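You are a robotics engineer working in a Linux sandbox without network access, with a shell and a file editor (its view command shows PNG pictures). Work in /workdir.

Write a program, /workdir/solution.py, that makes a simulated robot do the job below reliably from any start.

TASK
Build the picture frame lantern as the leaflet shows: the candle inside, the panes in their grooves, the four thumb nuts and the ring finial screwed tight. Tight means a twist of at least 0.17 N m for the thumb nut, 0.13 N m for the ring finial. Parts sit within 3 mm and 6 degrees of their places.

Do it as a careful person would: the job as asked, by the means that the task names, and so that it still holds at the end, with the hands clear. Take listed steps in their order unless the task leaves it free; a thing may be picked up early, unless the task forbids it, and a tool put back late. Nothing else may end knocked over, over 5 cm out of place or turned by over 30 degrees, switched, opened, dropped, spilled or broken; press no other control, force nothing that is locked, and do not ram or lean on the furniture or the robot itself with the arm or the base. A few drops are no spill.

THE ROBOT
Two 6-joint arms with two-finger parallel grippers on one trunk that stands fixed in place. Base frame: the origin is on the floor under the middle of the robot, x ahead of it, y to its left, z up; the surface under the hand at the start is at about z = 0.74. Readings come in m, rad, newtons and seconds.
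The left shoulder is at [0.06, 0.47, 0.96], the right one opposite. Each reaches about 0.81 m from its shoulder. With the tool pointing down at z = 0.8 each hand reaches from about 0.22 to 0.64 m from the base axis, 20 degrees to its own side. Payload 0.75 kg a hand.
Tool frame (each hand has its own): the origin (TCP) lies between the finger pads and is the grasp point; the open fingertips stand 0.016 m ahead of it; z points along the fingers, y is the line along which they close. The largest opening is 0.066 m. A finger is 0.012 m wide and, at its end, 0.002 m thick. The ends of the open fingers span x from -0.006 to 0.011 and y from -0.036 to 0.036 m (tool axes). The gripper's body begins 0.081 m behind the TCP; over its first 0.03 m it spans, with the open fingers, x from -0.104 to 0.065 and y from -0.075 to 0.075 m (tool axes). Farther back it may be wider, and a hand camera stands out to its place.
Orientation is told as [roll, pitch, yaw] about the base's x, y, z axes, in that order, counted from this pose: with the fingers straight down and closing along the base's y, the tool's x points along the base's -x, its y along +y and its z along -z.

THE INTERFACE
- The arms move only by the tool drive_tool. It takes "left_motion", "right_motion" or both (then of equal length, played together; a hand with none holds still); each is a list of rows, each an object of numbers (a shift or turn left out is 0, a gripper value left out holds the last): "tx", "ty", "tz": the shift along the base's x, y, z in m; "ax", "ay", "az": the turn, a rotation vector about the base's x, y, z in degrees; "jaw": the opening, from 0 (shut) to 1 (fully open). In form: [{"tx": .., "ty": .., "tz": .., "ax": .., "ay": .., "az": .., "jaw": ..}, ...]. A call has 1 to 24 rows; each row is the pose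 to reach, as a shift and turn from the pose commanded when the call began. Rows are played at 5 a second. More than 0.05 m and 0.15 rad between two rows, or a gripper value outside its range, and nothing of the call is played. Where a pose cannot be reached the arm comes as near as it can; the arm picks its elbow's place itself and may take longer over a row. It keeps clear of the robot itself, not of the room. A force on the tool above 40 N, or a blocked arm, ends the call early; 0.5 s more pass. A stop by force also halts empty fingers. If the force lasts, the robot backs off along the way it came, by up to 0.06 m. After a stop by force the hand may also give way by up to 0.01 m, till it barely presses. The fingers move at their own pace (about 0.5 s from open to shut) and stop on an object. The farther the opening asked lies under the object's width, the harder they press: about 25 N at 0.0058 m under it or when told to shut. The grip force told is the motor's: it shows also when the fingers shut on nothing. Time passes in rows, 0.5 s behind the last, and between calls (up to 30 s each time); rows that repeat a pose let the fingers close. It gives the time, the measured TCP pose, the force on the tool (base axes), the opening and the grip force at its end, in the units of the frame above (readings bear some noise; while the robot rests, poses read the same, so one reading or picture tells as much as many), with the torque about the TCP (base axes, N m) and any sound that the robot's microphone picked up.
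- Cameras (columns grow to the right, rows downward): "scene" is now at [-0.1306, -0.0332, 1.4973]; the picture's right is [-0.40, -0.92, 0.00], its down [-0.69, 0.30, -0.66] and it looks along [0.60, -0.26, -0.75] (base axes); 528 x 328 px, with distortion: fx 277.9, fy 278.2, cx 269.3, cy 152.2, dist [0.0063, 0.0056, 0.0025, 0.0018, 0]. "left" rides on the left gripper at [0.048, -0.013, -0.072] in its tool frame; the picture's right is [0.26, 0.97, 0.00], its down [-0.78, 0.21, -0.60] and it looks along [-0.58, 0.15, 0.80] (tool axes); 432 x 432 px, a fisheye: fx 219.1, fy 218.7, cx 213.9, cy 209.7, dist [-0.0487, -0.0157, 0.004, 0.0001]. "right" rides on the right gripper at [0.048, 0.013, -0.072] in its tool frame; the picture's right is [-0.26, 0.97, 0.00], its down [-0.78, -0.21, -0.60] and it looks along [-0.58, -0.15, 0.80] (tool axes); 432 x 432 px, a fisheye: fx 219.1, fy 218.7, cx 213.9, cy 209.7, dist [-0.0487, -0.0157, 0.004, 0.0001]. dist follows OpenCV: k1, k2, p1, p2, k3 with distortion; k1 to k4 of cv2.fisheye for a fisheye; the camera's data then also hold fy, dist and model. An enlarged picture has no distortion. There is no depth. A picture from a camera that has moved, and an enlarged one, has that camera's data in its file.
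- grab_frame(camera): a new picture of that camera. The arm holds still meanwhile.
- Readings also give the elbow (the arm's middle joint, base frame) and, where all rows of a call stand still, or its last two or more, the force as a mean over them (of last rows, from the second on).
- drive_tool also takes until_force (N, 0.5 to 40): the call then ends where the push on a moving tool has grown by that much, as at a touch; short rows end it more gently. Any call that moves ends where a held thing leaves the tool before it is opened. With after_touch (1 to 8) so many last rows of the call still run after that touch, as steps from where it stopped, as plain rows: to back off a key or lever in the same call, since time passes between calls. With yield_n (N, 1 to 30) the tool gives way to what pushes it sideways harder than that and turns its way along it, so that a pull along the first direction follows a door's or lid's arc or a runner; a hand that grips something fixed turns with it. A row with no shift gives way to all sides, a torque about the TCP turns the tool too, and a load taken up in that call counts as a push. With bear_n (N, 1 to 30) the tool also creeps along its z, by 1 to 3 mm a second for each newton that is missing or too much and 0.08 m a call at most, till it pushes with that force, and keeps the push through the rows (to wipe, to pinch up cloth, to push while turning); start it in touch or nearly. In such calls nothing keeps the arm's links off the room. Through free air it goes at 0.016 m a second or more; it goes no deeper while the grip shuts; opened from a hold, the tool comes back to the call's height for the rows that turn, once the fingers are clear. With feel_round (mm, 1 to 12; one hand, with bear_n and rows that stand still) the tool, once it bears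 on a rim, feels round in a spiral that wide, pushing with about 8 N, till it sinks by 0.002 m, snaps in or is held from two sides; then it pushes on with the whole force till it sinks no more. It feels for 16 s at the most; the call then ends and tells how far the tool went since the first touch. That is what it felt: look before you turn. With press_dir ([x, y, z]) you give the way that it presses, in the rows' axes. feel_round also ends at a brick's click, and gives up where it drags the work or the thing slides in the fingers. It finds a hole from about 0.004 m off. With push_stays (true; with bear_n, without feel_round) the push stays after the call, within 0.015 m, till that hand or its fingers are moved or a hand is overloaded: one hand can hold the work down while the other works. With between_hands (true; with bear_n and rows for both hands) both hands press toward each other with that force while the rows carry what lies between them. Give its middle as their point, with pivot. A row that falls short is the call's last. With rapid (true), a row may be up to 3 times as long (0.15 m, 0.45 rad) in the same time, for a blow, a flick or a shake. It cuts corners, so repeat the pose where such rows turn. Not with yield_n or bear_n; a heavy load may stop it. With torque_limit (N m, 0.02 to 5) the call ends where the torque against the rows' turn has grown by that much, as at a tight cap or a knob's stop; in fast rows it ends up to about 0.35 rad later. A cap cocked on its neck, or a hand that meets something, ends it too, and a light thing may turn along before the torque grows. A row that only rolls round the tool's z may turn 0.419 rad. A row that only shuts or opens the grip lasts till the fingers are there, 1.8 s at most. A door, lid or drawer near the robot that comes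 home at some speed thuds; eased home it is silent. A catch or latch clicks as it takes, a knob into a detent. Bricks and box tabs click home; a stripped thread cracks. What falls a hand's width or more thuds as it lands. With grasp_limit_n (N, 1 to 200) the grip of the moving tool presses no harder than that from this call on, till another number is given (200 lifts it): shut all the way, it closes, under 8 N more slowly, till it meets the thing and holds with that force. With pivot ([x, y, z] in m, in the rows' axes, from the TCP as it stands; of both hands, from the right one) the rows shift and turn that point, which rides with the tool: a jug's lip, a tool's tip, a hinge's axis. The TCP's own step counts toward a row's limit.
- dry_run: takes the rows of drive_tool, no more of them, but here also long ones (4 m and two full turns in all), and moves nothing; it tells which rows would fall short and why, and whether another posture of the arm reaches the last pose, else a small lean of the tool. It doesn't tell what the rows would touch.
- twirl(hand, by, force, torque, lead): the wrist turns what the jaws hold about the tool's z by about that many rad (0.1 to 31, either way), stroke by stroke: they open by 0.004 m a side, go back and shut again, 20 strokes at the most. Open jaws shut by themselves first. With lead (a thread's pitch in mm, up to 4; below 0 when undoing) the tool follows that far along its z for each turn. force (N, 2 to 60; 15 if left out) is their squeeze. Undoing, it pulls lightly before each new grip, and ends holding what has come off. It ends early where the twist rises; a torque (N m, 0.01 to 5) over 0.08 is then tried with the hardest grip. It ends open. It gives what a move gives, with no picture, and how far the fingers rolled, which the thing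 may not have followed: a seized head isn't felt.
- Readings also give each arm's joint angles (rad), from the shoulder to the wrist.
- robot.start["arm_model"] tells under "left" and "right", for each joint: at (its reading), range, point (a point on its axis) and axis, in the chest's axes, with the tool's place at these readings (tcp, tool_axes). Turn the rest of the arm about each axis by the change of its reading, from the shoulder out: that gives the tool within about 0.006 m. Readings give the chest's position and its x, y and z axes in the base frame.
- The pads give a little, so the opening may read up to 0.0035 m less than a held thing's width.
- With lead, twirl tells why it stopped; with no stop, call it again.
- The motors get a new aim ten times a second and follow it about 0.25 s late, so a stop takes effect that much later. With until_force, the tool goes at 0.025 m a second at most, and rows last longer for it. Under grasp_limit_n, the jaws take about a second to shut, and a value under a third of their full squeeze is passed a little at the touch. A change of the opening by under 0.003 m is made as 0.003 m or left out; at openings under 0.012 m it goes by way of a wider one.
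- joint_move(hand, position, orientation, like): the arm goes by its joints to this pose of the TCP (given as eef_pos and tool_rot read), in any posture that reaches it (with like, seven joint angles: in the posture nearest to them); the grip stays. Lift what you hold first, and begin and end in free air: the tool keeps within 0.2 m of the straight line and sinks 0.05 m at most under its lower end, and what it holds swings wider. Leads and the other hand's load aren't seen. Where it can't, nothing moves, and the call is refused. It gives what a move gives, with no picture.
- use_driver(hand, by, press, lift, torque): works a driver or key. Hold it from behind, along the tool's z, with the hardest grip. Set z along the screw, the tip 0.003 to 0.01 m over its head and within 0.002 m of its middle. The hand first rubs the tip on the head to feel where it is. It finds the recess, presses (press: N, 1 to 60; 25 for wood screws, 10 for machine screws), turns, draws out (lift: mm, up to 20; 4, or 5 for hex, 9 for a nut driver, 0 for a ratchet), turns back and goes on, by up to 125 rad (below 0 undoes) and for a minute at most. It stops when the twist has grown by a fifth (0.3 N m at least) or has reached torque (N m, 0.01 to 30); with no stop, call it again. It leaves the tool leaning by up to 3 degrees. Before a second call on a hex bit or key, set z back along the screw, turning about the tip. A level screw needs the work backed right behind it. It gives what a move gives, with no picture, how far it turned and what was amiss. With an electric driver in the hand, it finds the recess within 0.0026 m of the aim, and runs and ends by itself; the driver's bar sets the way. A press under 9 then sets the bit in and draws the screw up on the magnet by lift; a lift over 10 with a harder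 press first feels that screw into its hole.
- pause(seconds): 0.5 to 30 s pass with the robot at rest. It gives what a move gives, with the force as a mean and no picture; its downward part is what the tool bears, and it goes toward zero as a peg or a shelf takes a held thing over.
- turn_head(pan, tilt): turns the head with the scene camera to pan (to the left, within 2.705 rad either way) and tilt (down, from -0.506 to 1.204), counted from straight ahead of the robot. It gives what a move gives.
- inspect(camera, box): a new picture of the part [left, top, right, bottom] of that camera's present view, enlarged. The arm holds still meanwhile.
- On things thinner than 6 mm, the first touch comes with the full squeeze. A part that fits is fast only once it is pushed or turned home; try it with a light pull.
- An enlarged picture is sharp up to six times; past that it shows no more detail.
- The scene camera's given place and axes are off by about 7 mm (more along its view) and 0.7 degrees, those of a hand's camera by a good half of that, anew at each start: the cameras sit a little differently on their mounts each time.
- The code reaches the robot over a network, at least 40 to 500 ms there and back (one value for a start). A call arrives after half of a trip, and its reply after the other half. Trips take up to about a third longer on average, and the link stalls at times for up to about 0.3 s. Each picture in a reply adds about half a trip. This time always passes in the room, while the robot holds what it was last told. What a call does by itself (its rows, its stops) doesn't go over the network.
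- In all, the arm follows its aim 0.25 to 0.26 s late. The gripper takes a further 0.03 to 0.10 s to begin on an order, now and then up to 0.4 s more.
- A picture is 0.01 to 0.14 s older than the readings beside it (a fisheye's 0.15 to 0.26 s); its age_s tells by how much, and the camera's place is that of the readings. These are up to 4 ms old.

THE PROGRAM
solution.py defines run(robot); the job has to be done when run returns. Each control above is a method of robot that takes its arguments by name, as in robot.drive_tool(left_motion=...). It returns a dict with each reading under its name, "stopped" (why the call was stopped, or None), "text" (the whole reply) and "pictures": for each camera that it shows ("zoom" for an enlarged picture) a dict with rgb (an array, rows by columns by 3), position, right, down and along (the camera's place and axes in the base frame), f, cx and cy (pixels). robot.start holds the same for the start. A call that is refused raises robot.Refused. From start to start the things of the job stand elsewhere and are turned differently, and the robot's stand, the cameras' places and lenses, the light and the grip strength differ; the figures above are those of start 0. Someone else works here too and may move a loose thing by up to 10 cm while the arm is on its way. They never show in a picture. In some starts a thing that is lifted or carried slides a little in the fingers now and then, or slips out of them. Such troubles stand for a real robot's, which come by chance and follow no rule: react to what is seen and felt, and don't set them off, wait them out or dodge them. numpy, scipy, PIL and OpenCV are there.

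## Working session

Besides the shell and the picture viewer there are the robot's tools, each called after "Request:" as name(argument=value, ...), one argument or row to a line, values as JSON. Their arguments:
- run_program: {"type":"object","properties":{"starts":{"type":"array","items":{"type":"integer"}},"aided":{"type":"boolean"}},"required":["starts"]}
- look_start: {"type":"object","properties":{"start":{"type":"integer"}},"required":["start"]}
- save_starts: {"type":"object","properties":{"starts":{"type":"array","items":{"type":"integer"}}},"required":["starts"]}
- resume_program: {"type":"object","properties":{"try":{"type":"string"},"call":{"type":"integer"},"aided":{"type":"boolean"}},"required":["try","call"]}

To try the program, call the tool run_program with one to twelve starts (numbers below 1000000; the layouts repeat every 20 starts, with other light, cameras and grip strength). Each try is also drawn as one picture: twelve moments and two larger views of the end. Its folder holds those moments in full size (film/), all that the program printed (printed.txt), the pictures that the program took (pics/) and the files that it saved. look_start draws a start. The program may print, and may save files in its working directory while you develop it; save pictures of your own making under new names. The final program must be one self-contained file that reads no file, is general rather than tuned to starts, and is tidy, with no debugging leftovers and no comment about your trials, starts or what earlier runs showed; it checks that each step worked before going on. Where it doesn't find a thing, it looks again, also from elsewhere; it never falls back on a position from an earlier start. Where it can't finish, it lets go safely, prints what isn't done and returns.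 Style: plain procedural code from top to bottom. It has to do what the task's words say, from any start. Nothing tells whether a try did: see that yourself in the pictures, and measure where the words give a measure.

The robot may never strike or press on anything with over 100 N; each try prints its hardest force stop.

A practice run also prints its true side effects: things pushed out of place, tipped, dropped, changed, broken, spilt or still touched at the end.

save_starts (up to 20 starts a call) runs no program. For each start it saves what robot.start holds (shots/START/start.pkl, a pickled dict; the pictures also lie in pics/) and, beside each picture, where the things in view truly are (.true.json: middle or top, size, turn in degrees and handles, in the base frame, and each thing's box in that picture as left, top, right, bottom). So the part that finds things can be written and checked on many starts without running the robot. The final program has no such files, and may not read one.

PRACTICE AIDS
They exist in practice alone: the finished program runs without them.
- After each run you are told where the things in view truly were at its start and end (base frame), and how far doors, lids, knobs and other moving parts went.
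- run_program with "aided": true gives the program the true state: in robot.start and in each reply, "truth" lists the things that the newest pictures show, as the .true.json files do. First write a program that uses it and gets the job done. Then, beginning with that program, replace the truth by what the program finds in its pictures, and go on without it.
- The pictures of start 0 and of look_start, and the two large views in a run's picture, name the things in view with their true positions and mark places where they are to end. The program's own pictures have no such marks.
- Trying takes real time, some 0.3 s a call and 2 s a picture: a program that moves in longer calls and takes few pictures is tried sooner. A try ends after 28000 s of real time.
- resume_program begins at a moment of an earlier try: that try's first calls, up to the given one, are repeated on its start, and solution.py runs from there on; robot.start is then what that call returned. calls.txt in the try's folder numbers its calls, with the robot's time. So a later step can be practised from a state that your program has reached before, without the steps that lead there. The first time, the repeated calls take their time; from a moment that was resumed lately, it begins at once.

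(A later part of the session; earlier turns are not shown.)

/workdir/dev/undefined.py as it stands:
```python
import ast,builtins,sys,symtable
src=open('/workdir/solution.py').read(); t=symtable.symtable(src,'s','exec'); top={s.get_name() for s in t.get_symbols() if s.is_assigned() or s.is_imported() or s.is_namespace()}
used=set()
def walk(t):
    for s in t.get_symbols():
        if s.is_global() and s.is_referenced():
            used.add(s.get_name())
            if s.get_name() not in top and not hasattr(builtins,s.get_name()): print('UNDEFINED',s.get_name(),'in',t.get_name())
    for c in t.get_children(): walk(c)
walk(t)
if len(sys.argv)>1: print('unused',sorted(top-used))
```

```bash
cd /workdir; ls; wc -l src/*; cat src/75_hunt*
```

```text
dev
pics
runs
shots
solution.py
src
src_1125
src_old_0031
src_old_0500
start0
   110 src/00_head.py
   216 src/10_shapes.py
   241 src/20_vision.py
   230 src/30_arm.py
   344 src/40_looks.py
   322 src/50_plan.py
   288 src/60_hand.py
   241 src/70_job.py
   182 src/75_hunt.py
   193 src/80_run.py
  2367 total


# ---------------------------------------------------------------- finding a part that has fallen or was moved

CELL = 3 * MM


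def viewpoints(centre):
    """Takes the hands to poses from which they see a place from several sides, and yields the arm at each."""
    count = 0
    for arm in sorted(S.arms, key=lambda arm: norm(arm.pivots[1] - centre)):
        mount = camera_mount(arm)
        ray = FINGERS_DOWN[:3, :3] @ mount[:3, :3] @ rays(arm.lens, np.reshape(GRID_BOX, (2, 2)).mean(0))
        bearing = np.arctan2(*(arm.pivots[1] - centre)[1::-1])
        for side, slope in ((0, 30), (75, 30), (-75, 30), (150, 18), (-150, 18), (0, 0), (40, 42), (-40, 42)):
            sight = -apply(spin(bearing + side * DEG) @ spin(slope * DEG, Y), Z)
            rotation = frame(turn(unit(np.cross(ray, sight)) * np.arccos(ray @ sight))) @ FINGERS_DOWN
            tool = shift(*centre - 0.33 * sight - apply(rotation, mount[:3, 3])) @ rotation
            tool = shift(z=max(clear_height(None) + 0.03 - tool[2, 3], 0)) @ tool
            if count < 4 and strain(arm, tool[None], 0)[0] < np.inf:
                move(arm, [reach(arm, tool)], OPEN)
                count += 1
                yield arm
        park(arm)
        if count > 2:
            return


def check_places(view):
    """Measures the lantern and the racks anew. A loose part that is no longer in its place counts as lost."""
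    for parts in [built()] + [[part] for part in known() if not part.built and part.kind is not PEG]:
        form, others = joined(parts) if parts[0].built else parts[0].kind.racked, in_the_way(parts)
        fit = fit_shape([(view, others)], form, parts[0].pose, spread(3, 0.03 if parts[0].built else 0.3, 0.3, 3))
        note("check", parts[0].kind.name, fit.share, gap(fit.pose, parts[0].pose) * 1000)
        if parts[0].built and fit.share < 0.3:
            fit = search(view, BASE, [np.eye(4)], known(*parts)) or fit
        if fit.share > 0.3 and (parts[0].built or parts[0].kind not in KINDS):
            carry_along(parts, upright(fit.pose))
        elif 0 < fit.share < 0.25 and parts[0].kind in KINDS[1:]:
            parts[0].lost = True


def find_news(view, fingers):
    """Notes the edges in a picture that nothing known explains, and for each pixel the odds of an unknown thing."""
    mat = shape(block(S.mat / MM, (S.mat - MAT * Z) / MM))
    maps = edge_maps(view)
    old, taken = np.zeros(maps.shape, bool), ~silhouette(view, mat, np.eye(4))
    for form, pose in [(part.kind.form, part.pose) for part in known()] + [(mat, np.eye(4))]:
        seen, points, _ = visible_edges(view, form, pose, [])
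        tangents, length = form.edges[seen, 3:6] @ pose[:3, :3].T, min(form.radius / 14, 0.03)
        for along in np.linspace(-length, length, int(length / MM) + 2):
            old[edge_spots(view, points + along * tangents, tangents)] = True
        taken |= form is not mat and silhouette(view, form, pose)
    blind = view.rgb[..., 2] == 0
    for form, pose, _ in fingers:
        blind |= silhouette(view, form, pose)
    blind = ndimage.maximum_filter(blind, 11)
    view.news = maps * ~ndimage.maximum_filter(old, (3, 5, 5), mode="wrap") * ~blind
    blue = ndimage.binary_closing(is_blue(view.plain), border_value=1)
    strange = ndimage.binary_opening(~blue & ~ndimage.maximum_filter(taken, 5) & ~blind)
    odds = np.maximum(strange, view.news.max(0)) - ndimage.minimum_filter(blue, 5) * 1.5
    view.odds = np.pad(ndimage.gaussian_filter(ndimage.maximum_filter(odds, 3), 1)[1:-1, 1:-1], 1)


def evidence(views, centre):
    """The odds of an unknown thing in each cell round a place, and the cells."""
    low = np.maximum(centre - 0.17, S.mat.min(0) - [0.02, 0.06, 0.012])
    high = np.minimum(centre + [0.17, 0.17, 0.24], S.mat.max(0) + [0.06, 0.06, 0.25])
    cells = np.stack(np.meshgrid(*map(np.arange, low, high, [CELL] * 3), indexing="ij"), -1)
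    odds = np.mean([view.odds[nearest_pixels(view, cells)] for view, _ in views], 0)
    odds[cells[..., 2] < ground(cells) - CELL] = -1
    for part in known():
        near = norm(cells - apply(part.pose, part.kind.form.middle)) < part.kind.form.radius
        odds[near] -= inside(cells[near], part.kind.form, part.pose, -MM)
    return np.pad(odds[1:-1, 1:-1, 1:-1], 1, constant_values=-1), cells


def scatter(form, odds, cells, chance, count):
    """Random poses that put a point of a shape in a likely cell. Half of them stand or lie level."""
    weights = (odds - 0.5 * odds.max()).clip(0).ravel() ** 2
    angles = chance.uniform(0, 2 * np.pi, (count, 3))
    angles[:, 1] = np.arccos(chance.uniform(-1, 1, count))
    angles[::2, 1:] = chance.integers(0, 4, (count // 2, 2)) * np.pi / 2
    poses = np.tile(np.eye(4), (count, 1, 1))
    poses[:, :3, :3] = Rotation.from_euler("ZYZ", angles).as_matrix()
    spots = cells.reshape(-1, 3)[chance.choice(odds.size, count, p=weights / weights.sum())]
    poses[:, :3, 3] = spots - placed(chance.choice(form.edges[:, :3], (count, 1)), poses)[:, 0]
    return poses


def climb(form, poses, score, chance, sizes, counts):
    """Improves unlike poses by random steps of shrinking size, while fewer and fewer go on; gives the best first."""
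    for size, count in zip(np.geomspace(*sizes, 8), np.geomspace(*counts, 8).astype(int)):
        poses = poses[np.argsort(-score(poses, size))]
        extents = (placed(form.corners[::len(form.corners) // 40 | 1], poses) @ CUBE.T).max(1)
        unlike = np.unique(extents // (2 * size + 3 * MM), axis=0, return_index=True)[1]
        poses = poses[np.sort(unlike)[:count]]
        for _ in range(4):
            trials = np.repeat(poses[:, None], int(np.sqrt(counts[0] / count) * 3), 1)
            steps = chance.normal(size=(*trials.shape[:2], 6)) * size * np.repeat([0.6, 0.8 / form.radius], 3)
            steps[:, 0] = 0
            trials[..., :3, 3] += trials[..., :3, :3] @ form.middle + steps[..., :3]
            turned = turn(steps[..., 3:].reshape(-1, 3)).reshape(len(poses), -1, 3, 3)
            trials[..., :3, :3] = turned @ poses[:, None, :3, :3]
            trials[..., :3, 3] -= trials[..., :3, :3] @ form.middle
            scores = score(trials.reshape(-1, 4, 4), size).reshape(len(poses), -1)
            poses = trials[np.arange(len(poses)), scores.argmax(1)]
    return poses[np.argsort(-score(poses, sizes[1]))]


def find_anywhere(views, form, centre, guesses):
    """The best fit of a shape, near one of the guesses or in any other pose, to what is new in pictures of a place."""
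    chance, (odds, cells) = np.random.default_rng(S.hunts), evidence(views, centre)
    edges = chance.permutation(form.edges)[:64]
    soft = ndimage.gaussian_filter(ndimage.maximum_filter(odds, 2), 0.7)
    blurred = {blur: [ndimage.gaussian_filter(ndimage.maximum_filter(view.news, (1, blur, blur)),
                                              (0.5, blur / 2, blur / 2), mode="wrap") for view, _ in views]
               for blur in (1, 3)}

    def filling(poses, size, count=32):
        index = ((placed(edges[:count, :3], poses) - cells[0, 0, 0]) / CELL + 0.5).astype(int)
        return (soft if size > CELL else odds).ravel()[np.ravel_multi_index(index.T, odds.shape, "clip")].mean(0)

    def matching(poses, size):
        points, tangents, total = placed(edges[:, :3], poses), edges[:, 3:6] @ poses[:, :3, :3].transpose(0, 2, 1), 0
        for (view, _), maps in zip(views, blurred[3 if size > 1.2 * MM else 1]):
            sideways = edges[:, 6:] * unit(np.cross(tangents, points - view.pose[:3, 3]))
            total += maps[edge_spots(view, points + sideways, tangents)].mean(1) / len(views)
        return total + 0.3 * filling(poses, 0)

    poses = np.concatenate([poses[np.argsort(-filling(poses, 1, 16))[:1000]]
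                            for poses in (scatter(form, odds, cells, chance, 100000) for _ in range(6))])
    if form.radius > 0.04:
        poses = climb(form, poses, filling, chance, (7 * MM, 2 * MM), (4000, 600))
    poses = climb(form, poses, matching, chance, (3 * MM, 0.5 * MM), (600, 24))
    others = [(part.kind.form, part.pose, 0.5 * MM) for part in known()]
    views = [(view, others + fingers) for view, fingers in views]
    fits = [fit_shape(views, form, pose, spread(1.5, 1.5, 2, 2)) for pose in [*poses, *guesses]]
    for fit in fits:
        fit.novelty = matching(fit.pose[None], 0)[0]
        fit.merit = fit.share * min(fit.count / 150, 1) * np.sqrt(np.clip(fit.novelty / 0.5, 0, 1.5))
    return max(fits, key=lambda fit: fit.merit)


def confirm(part):
    """Measures a found part in close pictures from several sides, and tells its ends apart."""
    form, views = part.kind.form, []
    for arm in viewpoints(apply(part.pose, form.middle)):
        look(arm)
        views += sights(arm, [part], False)
    views.append((close_up(None, apply(part.pose, form.corners)), in_the_way([part])))
    fits = [fit_shape(views, form, pose, spread(1.5, 1.5, 2, 2)) for pose in (part.pose, flipped(form, part.pose))]
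    fit = max(fits, key=lambda fit: (fit.share - 0.3) * fit.count + 15 * fit.pose[2, 2])
    note("CONFIRM", part.kind.name, [((one.share - 0.3) * one.count, one.pose[2, 2]) for one in fits], fit.shares, (apply(fit.pose, form.middle) - [0, 0, S.grid[2, 3]]) * 1000, fit.pose[:3, 2])
    shot("confirm", views, form, fit.pose)
    part.pose = flipped(form, fit.pose) if part.kind.reversible and fit.pose[2, 2] < 0 else fit.pose
    if is_level(part) and abs(part.pose[2, 3] - S.grid[2, 3]) < MM:
        part.pose = shift(z=S.grid[2, 3] - part.pose[2, 3]) @ upright(part.pose)
    part.heights = [part.pose[2, 3]]
    part.lost = fit.share < (0.3 if part.kind is RING else 0.42)


def hunt(part, seat):
    """Looks for a lost part where it was last and in its seat, then all over the mat."""
    last = apply(part.pose, part.kind.form.middle)
    places = np.linspace(*S.mat[np.argsort(S.mat[:, 1])].reshape(2, 2, 3).mean(1), 9)[1::2]
    guesses = [part.pose, seat @ spin(heading(inverse(seat) @ part.pose)), seat]
    guesses += [holder.pose for holder in known() if holder.kind is HOLDER and part.kind is PANE]
    for centre in [last, *places[np.argsort(norm(places - last))]]:
        centre, S.hunts = np.r_[centre[:2], S.grid[2, 3] + 0.03], S.hunts + 1
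        views = [(S.overview, [])] + [(look(arm), hand_shapes(tool_pose(arm), arm.opening, 2 * MM)[:2])
                                      for arm in viewpoints(centre)]
        for view, fingers in views:
            find_news(view, fingers)
        fit = find_anywhere(views, part.kind.form, centre, guesses)
        note("HUNT", part.kind.name, centre * 1000, fit.share, fit.novelty, fit.merit, fit.pose[:3, 3] * 1000, fit.pose[:3, 2])
        keep_views(views, part)
        if fit.merit > (0.24 if part.kind is RING else 0.33):
            part.pose = fit.pose
            confirm(part)
            if not part.lost:
                return
```

```bash
cd /workdir; cat src/80_run*; cat dev/final.py; cat dev/build.sh
```

```text
# ---------------------------------------------------------------- fetching a part

def leave(arm, target, holder):
    """Leaves the held part on the mat or in a holder."""
    part = arm.held
    if holder is None:
        carry(arm, shift(z=0.02) @ target @ arm.grip)
        measure_grip(arm)
        swoop(arm, shift(z=-2 * MM) @ target @ arm.grip, 0.022)
        lower(arm, target)
        target = shift(z=target[2, 3] - part.pose[2, 3]) @ part.pose
    else:
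        step = place(PANE, 0, 0, 0, 20, 0.4)
        step.support = holder
        target = insert(arm, step, target)
    let_go(arm)
    form = part.kind.form
    part.pose = target
    if tilt(target) < 45 * DEG:
        part.pose = resting(form, np.r_[apply(target, form.middle)[:2], S.grid[2, 3]], spin(heading(target)))
    part.heights = [part.pose[2, 3]]
    withdraw(arm)


def next_move(part, step):
    """The move that takes a part into its place, or else to a rest on its way there; or None."""
    chart(known(part))
    straight_up = step.entry + 0.012 if norm(gap(part.pose, step.support.pose @ step.pose)[:2]) < 0.01 else 0.03
    takes, stops = [], []
    for askew, hops in product((False, True), range(4)):
        takes = takes if hops else takings(part, part.pose, askew, straight_up)
        if hops and takes and not stops:
            for arm in S.arms:
                withdraw(arm)
            S.overview = panorama()
            stops = lay_bys(part)
        way = route(part, step, takes, stops, hops)
        if way is not None:
            return way
    return None


def fetch(part, step):
    """Gets a part into the building hand, by way of other places if need be; gives the pose that it is to have."""
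    for _ in range(6):
        way = next_move(part, step)
        if way is None:
            break
        note("RELAY" if way.rest else "PLAN", part.kind.name, way.arm.name, way.cost, "askew" * way.swings, way.place.pose[:3, 3] * 1000, way.target[:3, 3], "yaw", heading(way.source @ way.tool @ FINGERS_DOWN) / DEG, heading(way.target @ way.grip @ FINGERS_DOWN) / DEG, "lean", leaning(way.source @ way.tool) / DEG, leaning(way.target @ way.grip) / DEG, "tilt", tilt(way.source) / DEG, tilt(way.target) / DEG, "open", way.opening * 1000)
        pick(part, way)
        if way.rest is None:
            return way.target
        leave(way.arm, way.target, way.rest.holder)
    raise Trouble(f"the {part.kind.name} cannot be reached")


# ---------------------------------------------------------------- the job

def is_seated(pose, step):
    """Whether a step's part is in its place or, if it is screwed, on its thread."""
    miss = inverse(step.support.pose @ step.pose) @ pose
    askew = abs(wrap(heading(miss), step.kind.period)) if step.kind in (POST, PANE, CROWN, ROOF) else 0
    highest_seat = step.entry - MM if step.twist else 1.8 * MM
    return norm(miss[:2, 3]) < 2.7 * MM and -2 * MM < miss[2, 3] < highest_seat and max(tilt(miss), askew) < 4 * DEG


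def check_seat(arm, step, target):
    """Makes sure that a part that was let go is in its place."""
    part = step.part
    part.pose = target
    views = sights(arm, [part])
    fit = refit(part, views, spread(0.7, 1.5, 0.7, 2))
    if fit.share < 0.45 or not is_seated(fit.pose, step):
        offset = inverse(step.support.pose) @ target
        measure_seat(arm, step.support)
        part.pose = step.support.pose @ offset
        fit = refit(part, views, spread(1.5, 1.5, 0.7, 3))
    note("SEATED", part.kind.name, fit.share, gap(fit.pose, target) * 1000)
    if fit.share < 0.25 or not is_seated(fit.pose, step):
        raise Trouble(f"the {part.kind.name} is not seated")


def install(step):
    """Does a step of the leaflet, from whatever state it is in."""
    arm, step.support = S.builder, the(step.on)
    if step.support.lost:
        raise Trouble(f"the {step.on.name} is not in sight")
    draw_lantern_near()
    if step.part is None:
        step.part = min((part for part in S.parts if part.kind is step.kind and not part.built),
                        key=lambda part: norm(part.pose[:3, 3] - the(BASE).pose[:3, 3]) + part.lost)
    part, target = step.part, step.support.pose @ step.pose
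    if part.lost:
        raise Trouble(f"the {part.kind.name} is not in sight")
    if not is_seated(part.pose, step):
        target = fetch(part, step)
        if step.twist:
            target = target @ spin(reach(arm, target @ arm.grip)[5] - UNWOUND)
        checkpoint("fetched")
        target = insert(arm, step, target)
        if not step.twist:
            let_go(arm)
            check_seat(arm, step, target)
    elif step.twist:
        travel(arm, shift(*apply(part.pose, 0.06 * Z)) @ FINGERS_DOWN, 2 * part.kind.form.half[0] + 0.014)
        look(arm)
        take_anew(arm, part, target, LIGHT_GRIP)
    if step.twist:
        checkpoint("screw")
        screw(arm, step, target)
        rise(arm)
        measure_seat(arm, step.support)
        seat = step.support.pose @ step.pose
        part.pose = seat @ spin(heading(inverse(seat) @ part.pose))
        take_over(arm)
    part.built = True
    rise(arm)


def set_up(robot):
    S.robot, S.misprint, S.parts, S.hunts = robot, np.zeros((2, 200)), [], 0
    S.arms = [make_arm(name, robot.start) for name in ("left", "right")]
    for step in LEAFLET:
        step.part, step.support, step.twists = None, None, [0, 0]
    for arm in S.arms:
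        take_over(arm)
        park(arm)
    survey(find_mat())
    for arm in S.arms:
        calibrate_arm(arm)
        park(arm)
    S.builder = min(S.arms, key=lambda arm: norm(arm.pivots[1] - the(BASE).pose[:3, 3]))


def free_hand(arm, step):
    """Empties a hand and takes it out of the way."""
    take_over(arm)
    if arm.held is None or is_seated(arm.held.pose, step):
        let_go(arm)
        return withdraw(arm)
    part, S.overview = arm.held, panorama()
    chart(known(part))
    holding = SimpleNamespace(grip=arm.grip, release=arm.release)
    for rest in sorted(sum(lay_bys(part), []), key=lambda rest: tilt(rest.pose) > DEG):
        costs, targets = access(arm, part, moved(rest.puts, 3 * MM * Z), [holding], rest.entry)
        if costs[0] < np.inf:
            return leave(arm, moved(targets[0], -3 * MM * Z), rest.holder)
    raise Trouble(f"there is no room for the {part.kind.name}")


def recover(step):
    """Frees the hands and finds out where everything is."""
    for arm in S.arms:
        free_hand(arm, step)
    if step.part is not None:
        step.part.lost = True
    S.overview = panorama()
    check_places(S.overview)
    for part in [part for part in S.parts if part.lost]:
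        hunt(part, step.support.pose @ step.pose)


def run(robot):
    done, troubles = 0, (Trouble, ValueError, robot.Refused)
    try:
        set_up(robot)
        for step in LEAFLET:
            for attempt in range(7):
                try:
                    if attempt:
                        recover(step)
                    install(step)
                    break
                except troubles as trouble:
                    print("Trying again:", trouble)
                    note("TROUBLE", trouble)
            else:
                raise Trouble(f"the {step.kind.name} could not be put in its place")
            done += 1
            checkpoint(f"step{done}")
        print("The lantern is built.")
        for step in LEAFLET:
            if twist_reached(step) < step.twist:
                print(f"A {step.kind.name} may not be tight: the fingers slipped at {twist_reached(step):.2f} N m.")
    except troubles as trouble:
        print(f"Stopped, as {trouble}. Not done:", ", ".join(step.kind.name for step in LEAFLET[done:]))
    for arm in S.arms:
        try:
            free_hand(arm, LEAFLET[min(done, len(LEAFLET) - 1)])
        except troubles as trouble:
            print(f"The {arm.name} hand is not clear:", trouble)
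"""src without the logging lines -> solution.py"""
import glob,re,ast,sys
text=''.join(open(f).read() for f in sorted(glob.glob('/workdir/src/*.py')))
lines=[l for l in text.split('\n') if not re.match(r'\s+(note|shot|checkpoint|_sag|keep_views)\(',l)]
text=re.sub(r'\n{4,}','\n\n\n','\n'.join(lines)); ast.parse(text)
open(sys.argv[1] if len(sys.argv)>1 else '/workdir/solution.py','w').write(text)
for n,l in enumerate(text.split('\n'),1):
    if len(l)>120: print(n,len(l),l.strip()[:200])
print(len(text.split('\n')),'lines')
#!/bin/bash
# usage: build.sh [experiment file]
cd /workdir
cat src/*.py > solution.py
if [ -n "$1" ]; then cat dev/devtools.py "$1" >> solution.py; fi
python3 -c "import ast;ast.parse(open('/workdir/solution.py').read())"
python3 dev/undefined.py
```

```bash
cd /workdir; cat src/00_head.py src/20_vision.py
```

```text
"""Builds the picture frame lantern.

The cutting mat's printed grid is the reference for all measuring: it gives the true pose of a
camera from one picture, and with that each arm is calibrated. Parts are found and measured by
fitting their edges to pictures. Lengths are in m and poses are 4 x 4 matrices in the world frame,
which is the robot's base frame levelled on the mat. Part shapes are written in mm.
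"""
from itertools import product
from types import SimpleNamespace

import cv2
import numpy as np
from scipy import ndimage
from scipy.spatial import ConvexHull
from scipy.spatial.transform import Rotation

MM = 0.001
DEG = np.pi / 180
X, Y, Z = np.eye(3)
S = SimpleNamespace()  # everything that is learnt during a run


class Trouble(Exception):
    """A step did not work."""


def amended(record, **changes):
    return SimpleNamespace(**{**vars(record), **changes})


# ---------------------------------------------------------------- poses

def frame(rotation=np.eye(3), position=(0, 0, 0)):
    pose = np.eye(4)
    pose[:3, :3] = rotation
    pose[:3, 3] = position
    return pose


def turn(vector):
    return Rotation.from_rotvec(vector).as_matrix()


def shift(x=0.0, y=0.0, z=0.0):
    return frame(position=(x, y, z))


def spin(angle, axis=Z):
    return frame(turn(angle * axis))


def inverse(pose):
    return np.linalg.inv(pose)


def apply(pose, points):
    return np.asarray(points) @ pose[:3, :3].T + pose[:3, 3]


def placed(points, poses):
    """The points at each of many poses."""
    return points @ poses[:, :3, :3].transpose(0, 2, 1) + poses[:, None, :3, 3]


def moved(poses, vectors):
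    """Shifts a pose, or each of many."""
    poses = poses.copy()
    poses[..., :3, 3] += vectors
    return poses


def nudge(pose, step):
    """Shifts a pose by step[:3] and turns it about its own origin by step[3:]."""
    return frame(turn(step[3:]) @ pose[:3, :3], pose[:3, 3] + step[:3])


def gap(goal, pose):
    """The step that nudges pose to goal."""
    rotation = Rotation.from_matrix(goal[:3, :3] @ pose[:3, :3].T)
    return np.r_[goal[:3, 3] - pose[:3, 3], rotation.as_rotvec()]


def norm(vectors):
    return np.linalg.norm(vectors, axis=-1)


def unit(vectors):
    return vectors / np.maximum(norm(vectors), 1e-12)[..., None]


def wrap(value, period):
    return (value + period / 2) % period - period / 2


def heading(pose):
    return np.arctan2(pose[1, 0], pose[0, 0])


def tilt(pose):
    return np.arccos(np.clip(pose[2, 2], -1, 1))


def upright(pose):
    return shift(*pose[:3, 3]) @ spin(heading(pose))


def spread(lateral, height, lean, yaw):
    """Standard deviations of a pose, given in mm and degrees."""
    return np.array([lateral * MM, lateral * MM, height * MM, lean * DEG, lean * DEG, yaw * DEG])


# ---------------------------------------------------------------- pictures

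GRID = 0.02


def make_view(picture):
    left, _, right = np.linalg.svd(np.stack([picture["right"], picture["down"], picture["along"]], 1))
    pose = frame(left @ right, picture["position"])
    return SimpleNamespace(
        rgb=np.asarray(picture["rgb"], np.float32), pose=pose, told=pose, slopes=None, seen=None,
        focal=np.array([picture["f"], picture.get("fy", picture["f"])]),
        centre=np.array([picture["cx"], picture["cy"]]),
        fisheye=picture["dist"] if picture.get("model") == "fisheye" else None)


def project(view, points):
    local = (np.asarray(points) - view.pose[:3, 3]) @ view.pose[:3, :3]
    if view.fisheye is None:
        scale = 1 / np.maximum(local[..., 2], 1e-4)
    else:
        off_axis = norm(local[..., :2]) + 1e-12
        angle = np.arctan2(off_axis, local[..., 2])
        scale = angle * np.polyval([*view.fisheye[::-1], 1], angle ** 2) / off_axis
    return view.centre + view.focal * local[..., :2] * scale[..., None]


def rays(view, pixels):
    """Directions of the pixels of an undistorted picture, in the camera's axes."""
    flat = (pixels - view.centre) / view.focal
    return unit(np.concatenate([flat, np.ones_like(flat[..., :1])], -1))


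def in_picture(view, pixels, border=4):
    return ((pixels > border) & (pixels < np.array(view.rgb.shape[1::-1]) - 1 - border)).all(-1)


def pick_pixels(image, pixels):
    flat = pixels.reshape(-1, 2).astype(np.float32)
    padded = np.r_[flat, np.zeros((256 - len(flat) % 256, 2), np.float32)].reshape(-1, 256, 2)
    values = cv2.remap(image, padded, None, cv2.INTER_LINEAR, borderMode=cv2.BORDER_REPLICATE)
    return values.reshape(-1, *image.shape[2:])[:len(flat)].reshape(pixels.shape[:-1] + image.shape[2:])


def is_blue(rgb):
    return (rgb[..., 2] > 1.12 * rgb[..., 0] + 5) & (rgb[..., 2] > 60)


def grid_points(view, blur=1.3):
    """Points on the mat's lines: their rays, and the normals of the planes that hold the lines."""
    light = np.log(view.rgb @ np.float32([0.6, 0.4, 0]) + 10)
    gx, gy, xx, xy, yy = (ndimage.gaussian_filter(light, blur, order=order)
                          for order in ((0, 1), (1, 0), (0, 2), (1, 1), (2, 0)))
    mean, half = (xx + yy) / 2, np.hypot((xx - yy) / 2, xy)
    angle = 0.5 * np.arctan2(2 * xy, xx - yy) + np.pi / 2
    across = np.stack([np.cos(angle), np.sin(angle)], -1)
    crest = across * ((gx * across[..., 0] + gy * across[..., 1]) / np.maximum(half - mean, 1e-9))[..., None]
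    smooth = cv2.GaussianBlur(view.rgb, (0, 0), 1.0)
    level = np.exp(ndimage.gaussian_filter(light, 3))
    grain = np.percentile(np.r_[(half * level)[is_blue(smooth)], 0], 25) / level
    ridge = (half - mean > np.maximum(0.012 / blur ** 2, 9 * grain)) & (abs(mean + half) < 0.35 * (half - mean))
    ridge &= (abs(crest) < 0.5).all(-1)
    pixels, across = np.argwhere(ridge)[:, ::-1] + crest[ridge], across[ridge]
    one, other = (pick_pixels(smooth, pixels + across * side * 3.5 * blur) for side in (1, -1))
    keep = is_blue(one) & is_blue(other) & in_picture(view, pixels)
    keep &= abs(np.log((one[:, 0] + 10) / (other[:, 0] + 10))) < 0.15
    pixels, across = pixels[keep], across[keep]
    sight = rays(view, pixels)
    return sight, unit(np.cross(sight, rays(view, pixels + across[:, ::-1] * [1, -1])))


def lock_on_grid(sight, planes, pose):
    """A first camera pose in the grid's frame, from the lines' directions and their spacing."""
    rotation, position = pose[:3, :3], pose[:3, 3].copy()
    for scale in (0.2, 0.15, 0.1, 0.06, 0.04, 0.03, 0.03):
        normals = planes @ rotation.T
        line = np.eye(3)[abs(normals[:, :2]).argmin(1)]
        miss, slope = (normals * line).sum(1), np.cross(normals, line)
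        weighted = slope.T / (1 + (miss / scale) ** 2) ** 2
        rotation = turn(-np.linalg.solve(weighted @ slope + 1e-3 * np.eye(3), weighted @ miss)) @ rotation
    down = sight @ rotation.T
    heights = position[2] + np.arange(-0.03, 0.03, 0.0005)
    runs = [(down[:, axis] / -down[:, 2])[line[:, axis] == 0] for axis in (0, 1)]
    waves = np.stack([np.exp(2j * np.pi / GRID * np.outer(heights, run[::2])).sum(1) for run in runs], 1)
    best = abs(waves).sum(1).argmax()
    position[:2] += wrap(-np.angle(waves[best]) * GRID / (2 * np.pi) - position[:2], GRID)
    position[2] = heights[best]
    return frame(rotation, position)


def fit_grid(sight, planes, focal, guess, rough):
    """The camera pose that the mat's grid gives, the one nearest to guess, or None."""
    start = inverse(S.grid) @ guess
    steep = (sight @ start[:3, :3].T)[:, 2] < -0.25
    sight, planes = sight[steep], planes[steep]
    if len(sight) < 300:
        return None
    pose = lock_on_grid(sight, planes, start) if rough else start
    lie = abs(planes @ pose[:3, :3].T)[:, :2]
    straight = lie.min(1) < 0.12
    sight, axis = sight[straight], lie.argmax(1)[straight]
    rows = np.arange(len(axis))
    if min(axis.sum(), len(axis) - axis.sum()) < 100:
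        return None
    for scale in (12, 8, 6, 4, 3, 2, 1.5, 1, 1, 1):
        down = sight @ pose[:3, :3].T
        reach = down * (pose[2, 3] / -down[:, 2])[:, None]
        place = (pose[:3, 3] + reach)[rows, axis]
        line = np.round(place / GRID).astype(int)
        miss = place - line * GRID - S.misprint[axis, line % 200]
        slope = np.eye(3)[axis]
        slope[:, 2] = -down[rows, axis] / down[:, 2]
        noise = np.hypot(0.5 * norm(reach) * norm(slope) / focal, 0.15 * MM)
        slope = np.c_[slope, np.cross(reach, slope)]
        weighted = slope.T / (1 + (miss / noise / scale) ** 2) ** 2 / noise ** 2
        certainty = weighted @ slope + np.eye(6)
        pose = nudge(pose, -np.linalg.solve(certainty, weighted @ miss))
        pose[:2, 3] = start[:2, 3] + wrap(pose[:2, 3] - start[:2, 3], GRID)
    good = abs(miss) < 2 * noise
    if good.mean() < 0.7:
        return None
    axes = np.kron(np.eye(2), S.grid[:3, :3])
    return SimpleNamespace(pose=S.grid @ pose, certainty=axes @ certainty @ axes.T / 10,
                           axis=axis[good], line=line[good] % 200, miss=miss[good])


def edge_slopes(view):
    """The picture without the mat's lines, and its colour gradients."""
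    if view.slopes is None:
        width = 2 * int(1.0 * MM * view.focal[0] / (view.pose[2, 3] - S.grid[2, 3]) + 2) + 1
        opened = cv2.morphologyEx(view.rgb, cv2.MORPH_OPEN, np.ones((width, width), np.uint8))
        printed = is_blue(opened) & (view.rgb[..., 2] > 0.97 * view.rgb[..., 0])
        view.plain = cv2.GaussianBlur(np.where(printed[..., None], opened, view.rgb), (0, 0), 0.8)
        view.slopes = [cv2.Scharr(view.plain, -1, *order, scale=1 / 32) for order in ((1, 0), (0, 1))]
    return view.slopes


def blocked(points, eye, form, pose, margin):
    """Which of the points a shape, grown by margin, hides from the eye."""
    hidden = np.zeros(len(points), bool)
    eye, points = apply(inverse(pose), eye), apply(inverse(pose), points)
    near = np.flatnonzero(norm(np.cross(unit(points - eye), form.middle - eye)) < form.radius + 2 * abs(margin))
    for planes in form.solids if len(near) else []:
        at_eye = planes[:, :3] @ eye + planes[:, 3] - margin
        at_point = points[near] @ planes[:, :3].T + planes[:, 3] - margin
        crossing = at_eye / np.where(abs(at_eye - at_point) < 1e-12, 1e-12, at_eye - at_point)
        enter = np.where(at_eye > 0, np.where(at_point < 0, crossing, 2), 0).max(1)
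        leave = np.where((at_eye <= 0) & (at_point > 0), crossing, 1).min(1)
        hidden[near] |= enter < leave
    return hidden


def visible_edges(view, form, pose, others):
    """The edge samples in sight: their indices, points and the directions across them."""
    eye = view.pose[:3, 3]
    points, tangents = apply(pose, form.edges[:, :3]), form.edges[:, 3:6] @ pose[:3, :3].T
    sideways = np.cross(tangents, unit(points - eye))
    across, radius = unit(sideways), form.edges[:, 6:]
    sine = radius / norm(np.cross(points - eye, tangents))[:, None].clip(1e-6)
    sine = sine.clip(-1, 1)
    points = points + radius * (across * np.sqrt(1 - sine ** 2) + np.cross(tangents, across) * sine)
    seen = (norm(sideways) > 0.2) & in_picture(view, project(view, points))
    seen &= ~blocked(points, eye, form, pose, -0.15 * MM)
    for other, place, margin in others:
        seen[seen] = ~blocked(points[seen], eye, other, place, margin)
    return np.flatnonzero(seen), points[seen], across[seen]


def edge_peaks(view, points, across, reach, count=6):
    """The picture's strongest edges across each sample: their offsets, strengths and a pixel's size."""
    pixels = project(view, points)
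    normal = (project(view, points + 1e-4 * across) - pixels) / 1e-4
    tangent = unit(project(view, points + 1e-4 * np.cross(across, unit(points - view.pose[:3, 3]))) - pixels)
    square = tangent[:, ::-1] * [1, -1]
    pixel = 1 / abs((normal * square).sum(1))
    step = max(0.5 * np.median(pixel), reach / 150)
    offsets = np.arange(-int(reach / step) - 4, int(reach / step) + 5) * step
    spots = pixels[:, None] + normal[:, None] * offsets[:, None]
    gx, gy = (pick_pixels(slope, spots) for slope in edge_slopes(view))
    crosswise, lengthwise = (norm(gx * way[:, None, :1] + gy * way[:, None, 1:]) for way in (square, tangent))
    before, middle, after = crosswise[:, :-2], crosswise[:, 1:-1], crosswise[:, 2:]
    contrast = (crosswise - lengthwise).clip(0) / (pick_pixels(view.plain, spots).mean(-1) + 40)
    strength = np.where((middle > before) & (middle >= after), contrast[:, 1:-1], 0)
    strength *= in_picture(view, spots[:, 1:-1], 2)
    exact = offsets[1:-1] + step * (after - before) / (2 * (2 * middle - before - after)).clip(1e-6)
    best = np.argsort(-strength, 1)[:, :count]
    strength = np.take_along_axis(strength, best, 1)
    found = np.where(strength > 0, np.take_along_axis(exact, best, 1), 1.0)
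    return found, strength ** 2 / (strength ** 2 + 0.04 ** 2), pixel


def match_edges(slope, found, strength, pixel, certainty, centre, starts, widths):
    """Improves many trial steps at once; gives the best step and how well each sample matches."""
    steps = starts
    for width in widths:
        scale = np.hypot(width, 0.7 * pixel)
        miss = found - (steps @ slope.T)[..., None]
        match = strength * np.exp(-0.5 * (miss / scale[:, None]) ** 2)
        miss = np.take_along_axis(miss, match.argmax(-1)[..., None], -1)[..., 0]
        match = match.max(-1)
        score = match.sum(1) - ((steps - centre) @ certainty * (steps - centre)).sum(1)
        keep = np.argsort(-score)[:max(1, min(len(steps) // 2, 60))]
        steps, miss, match = steps[keep], miss[keep], match[keep]
        weighted = slope.T * (match / scale ** 2 / 4)[:, None]
        total = weighted @ slope + certainty
        pull = weighted @ miss[..., None] + ((centre - steps) @ certainty)[..., None]
        steps = steps + np.linalg.solve(total, pull)[..., 0]
    return steps[0], match[0]


def fit_shape(views, form, guess, doubt, about=None):
    """Fits a shape's edges to pictures. views: pairs of a view and what may hide the shape in it.

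    doubt: the standard deviations of guess, in the frame about or else at the shape's middle.
    The result holds the pose and the share of the edges that were matched, also for each view.
    """
    about = shift(*apply(guess, form.middle)) if about is None else about
    axes, offset = np.kron(np.eye(2), about[:3, :3]), inverse(about) @ guess
    pose, certainty = about, axes @ np.diag(1 / doubt ** 2) @ axes.T
    chance = np.random.default_rng(0)
    lever = norm(apply(offset, form.corners)).max()
    wide = max(doubt[:3].max(), doubt[3:].max() * lever / 2, 0.5 * MM)
    for search, reach in ((True, 3 * wide), (wide > 2 * MM, 2.5 * MM), (False, 1.2 * MM)):
        parts, owner = [], []
        for number, (view, others) in enumerate(views):
            _, points, across = visible_edges(view, form, pose @ offset, others)
            if len(points):
                slope = np.c_[across, np.cross(points - pose[:3, 3], across)]
                parts.append((slope, *edge_peaks(view, points, across, reach)))
                owner += [number] * len(points)
        if len(owner) < 12:
            return SimpleNamespace(pose=guess, share=0.0, shares=np.zeros(len(views)), count=0)
        starts, widths = np.zeros((1, 6)), np.array([4, 3, 2, 1.5, 1, 1]) * 0.1 * MM
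        if search:
            size = 1.0 if reach > 2.5 * MM else 0.8 * MM / wide
            starts = np.r_[starts, chance.normal(size=(500 if wide > MM else 100, 6)) * doubt * size @ axes.T]
            widths = np.geomspace(max(0.4 * wide * size, 0.4 * MM), 0.2 * MM, 9)
        step, match = match_edges(*map(np.concatenate, zip(*parts)), certainty, gap(about, pose), starts, widths)
        pose = nudge(pose, step)
    shares = np.bincount(owner, match, len(views)) / np.bincount(owner, minlength=len(views)).clip(8)
    return SimpleNamespace(pose=pose @ offset, share=match.mean(), shares=shares, count=len(match))
```

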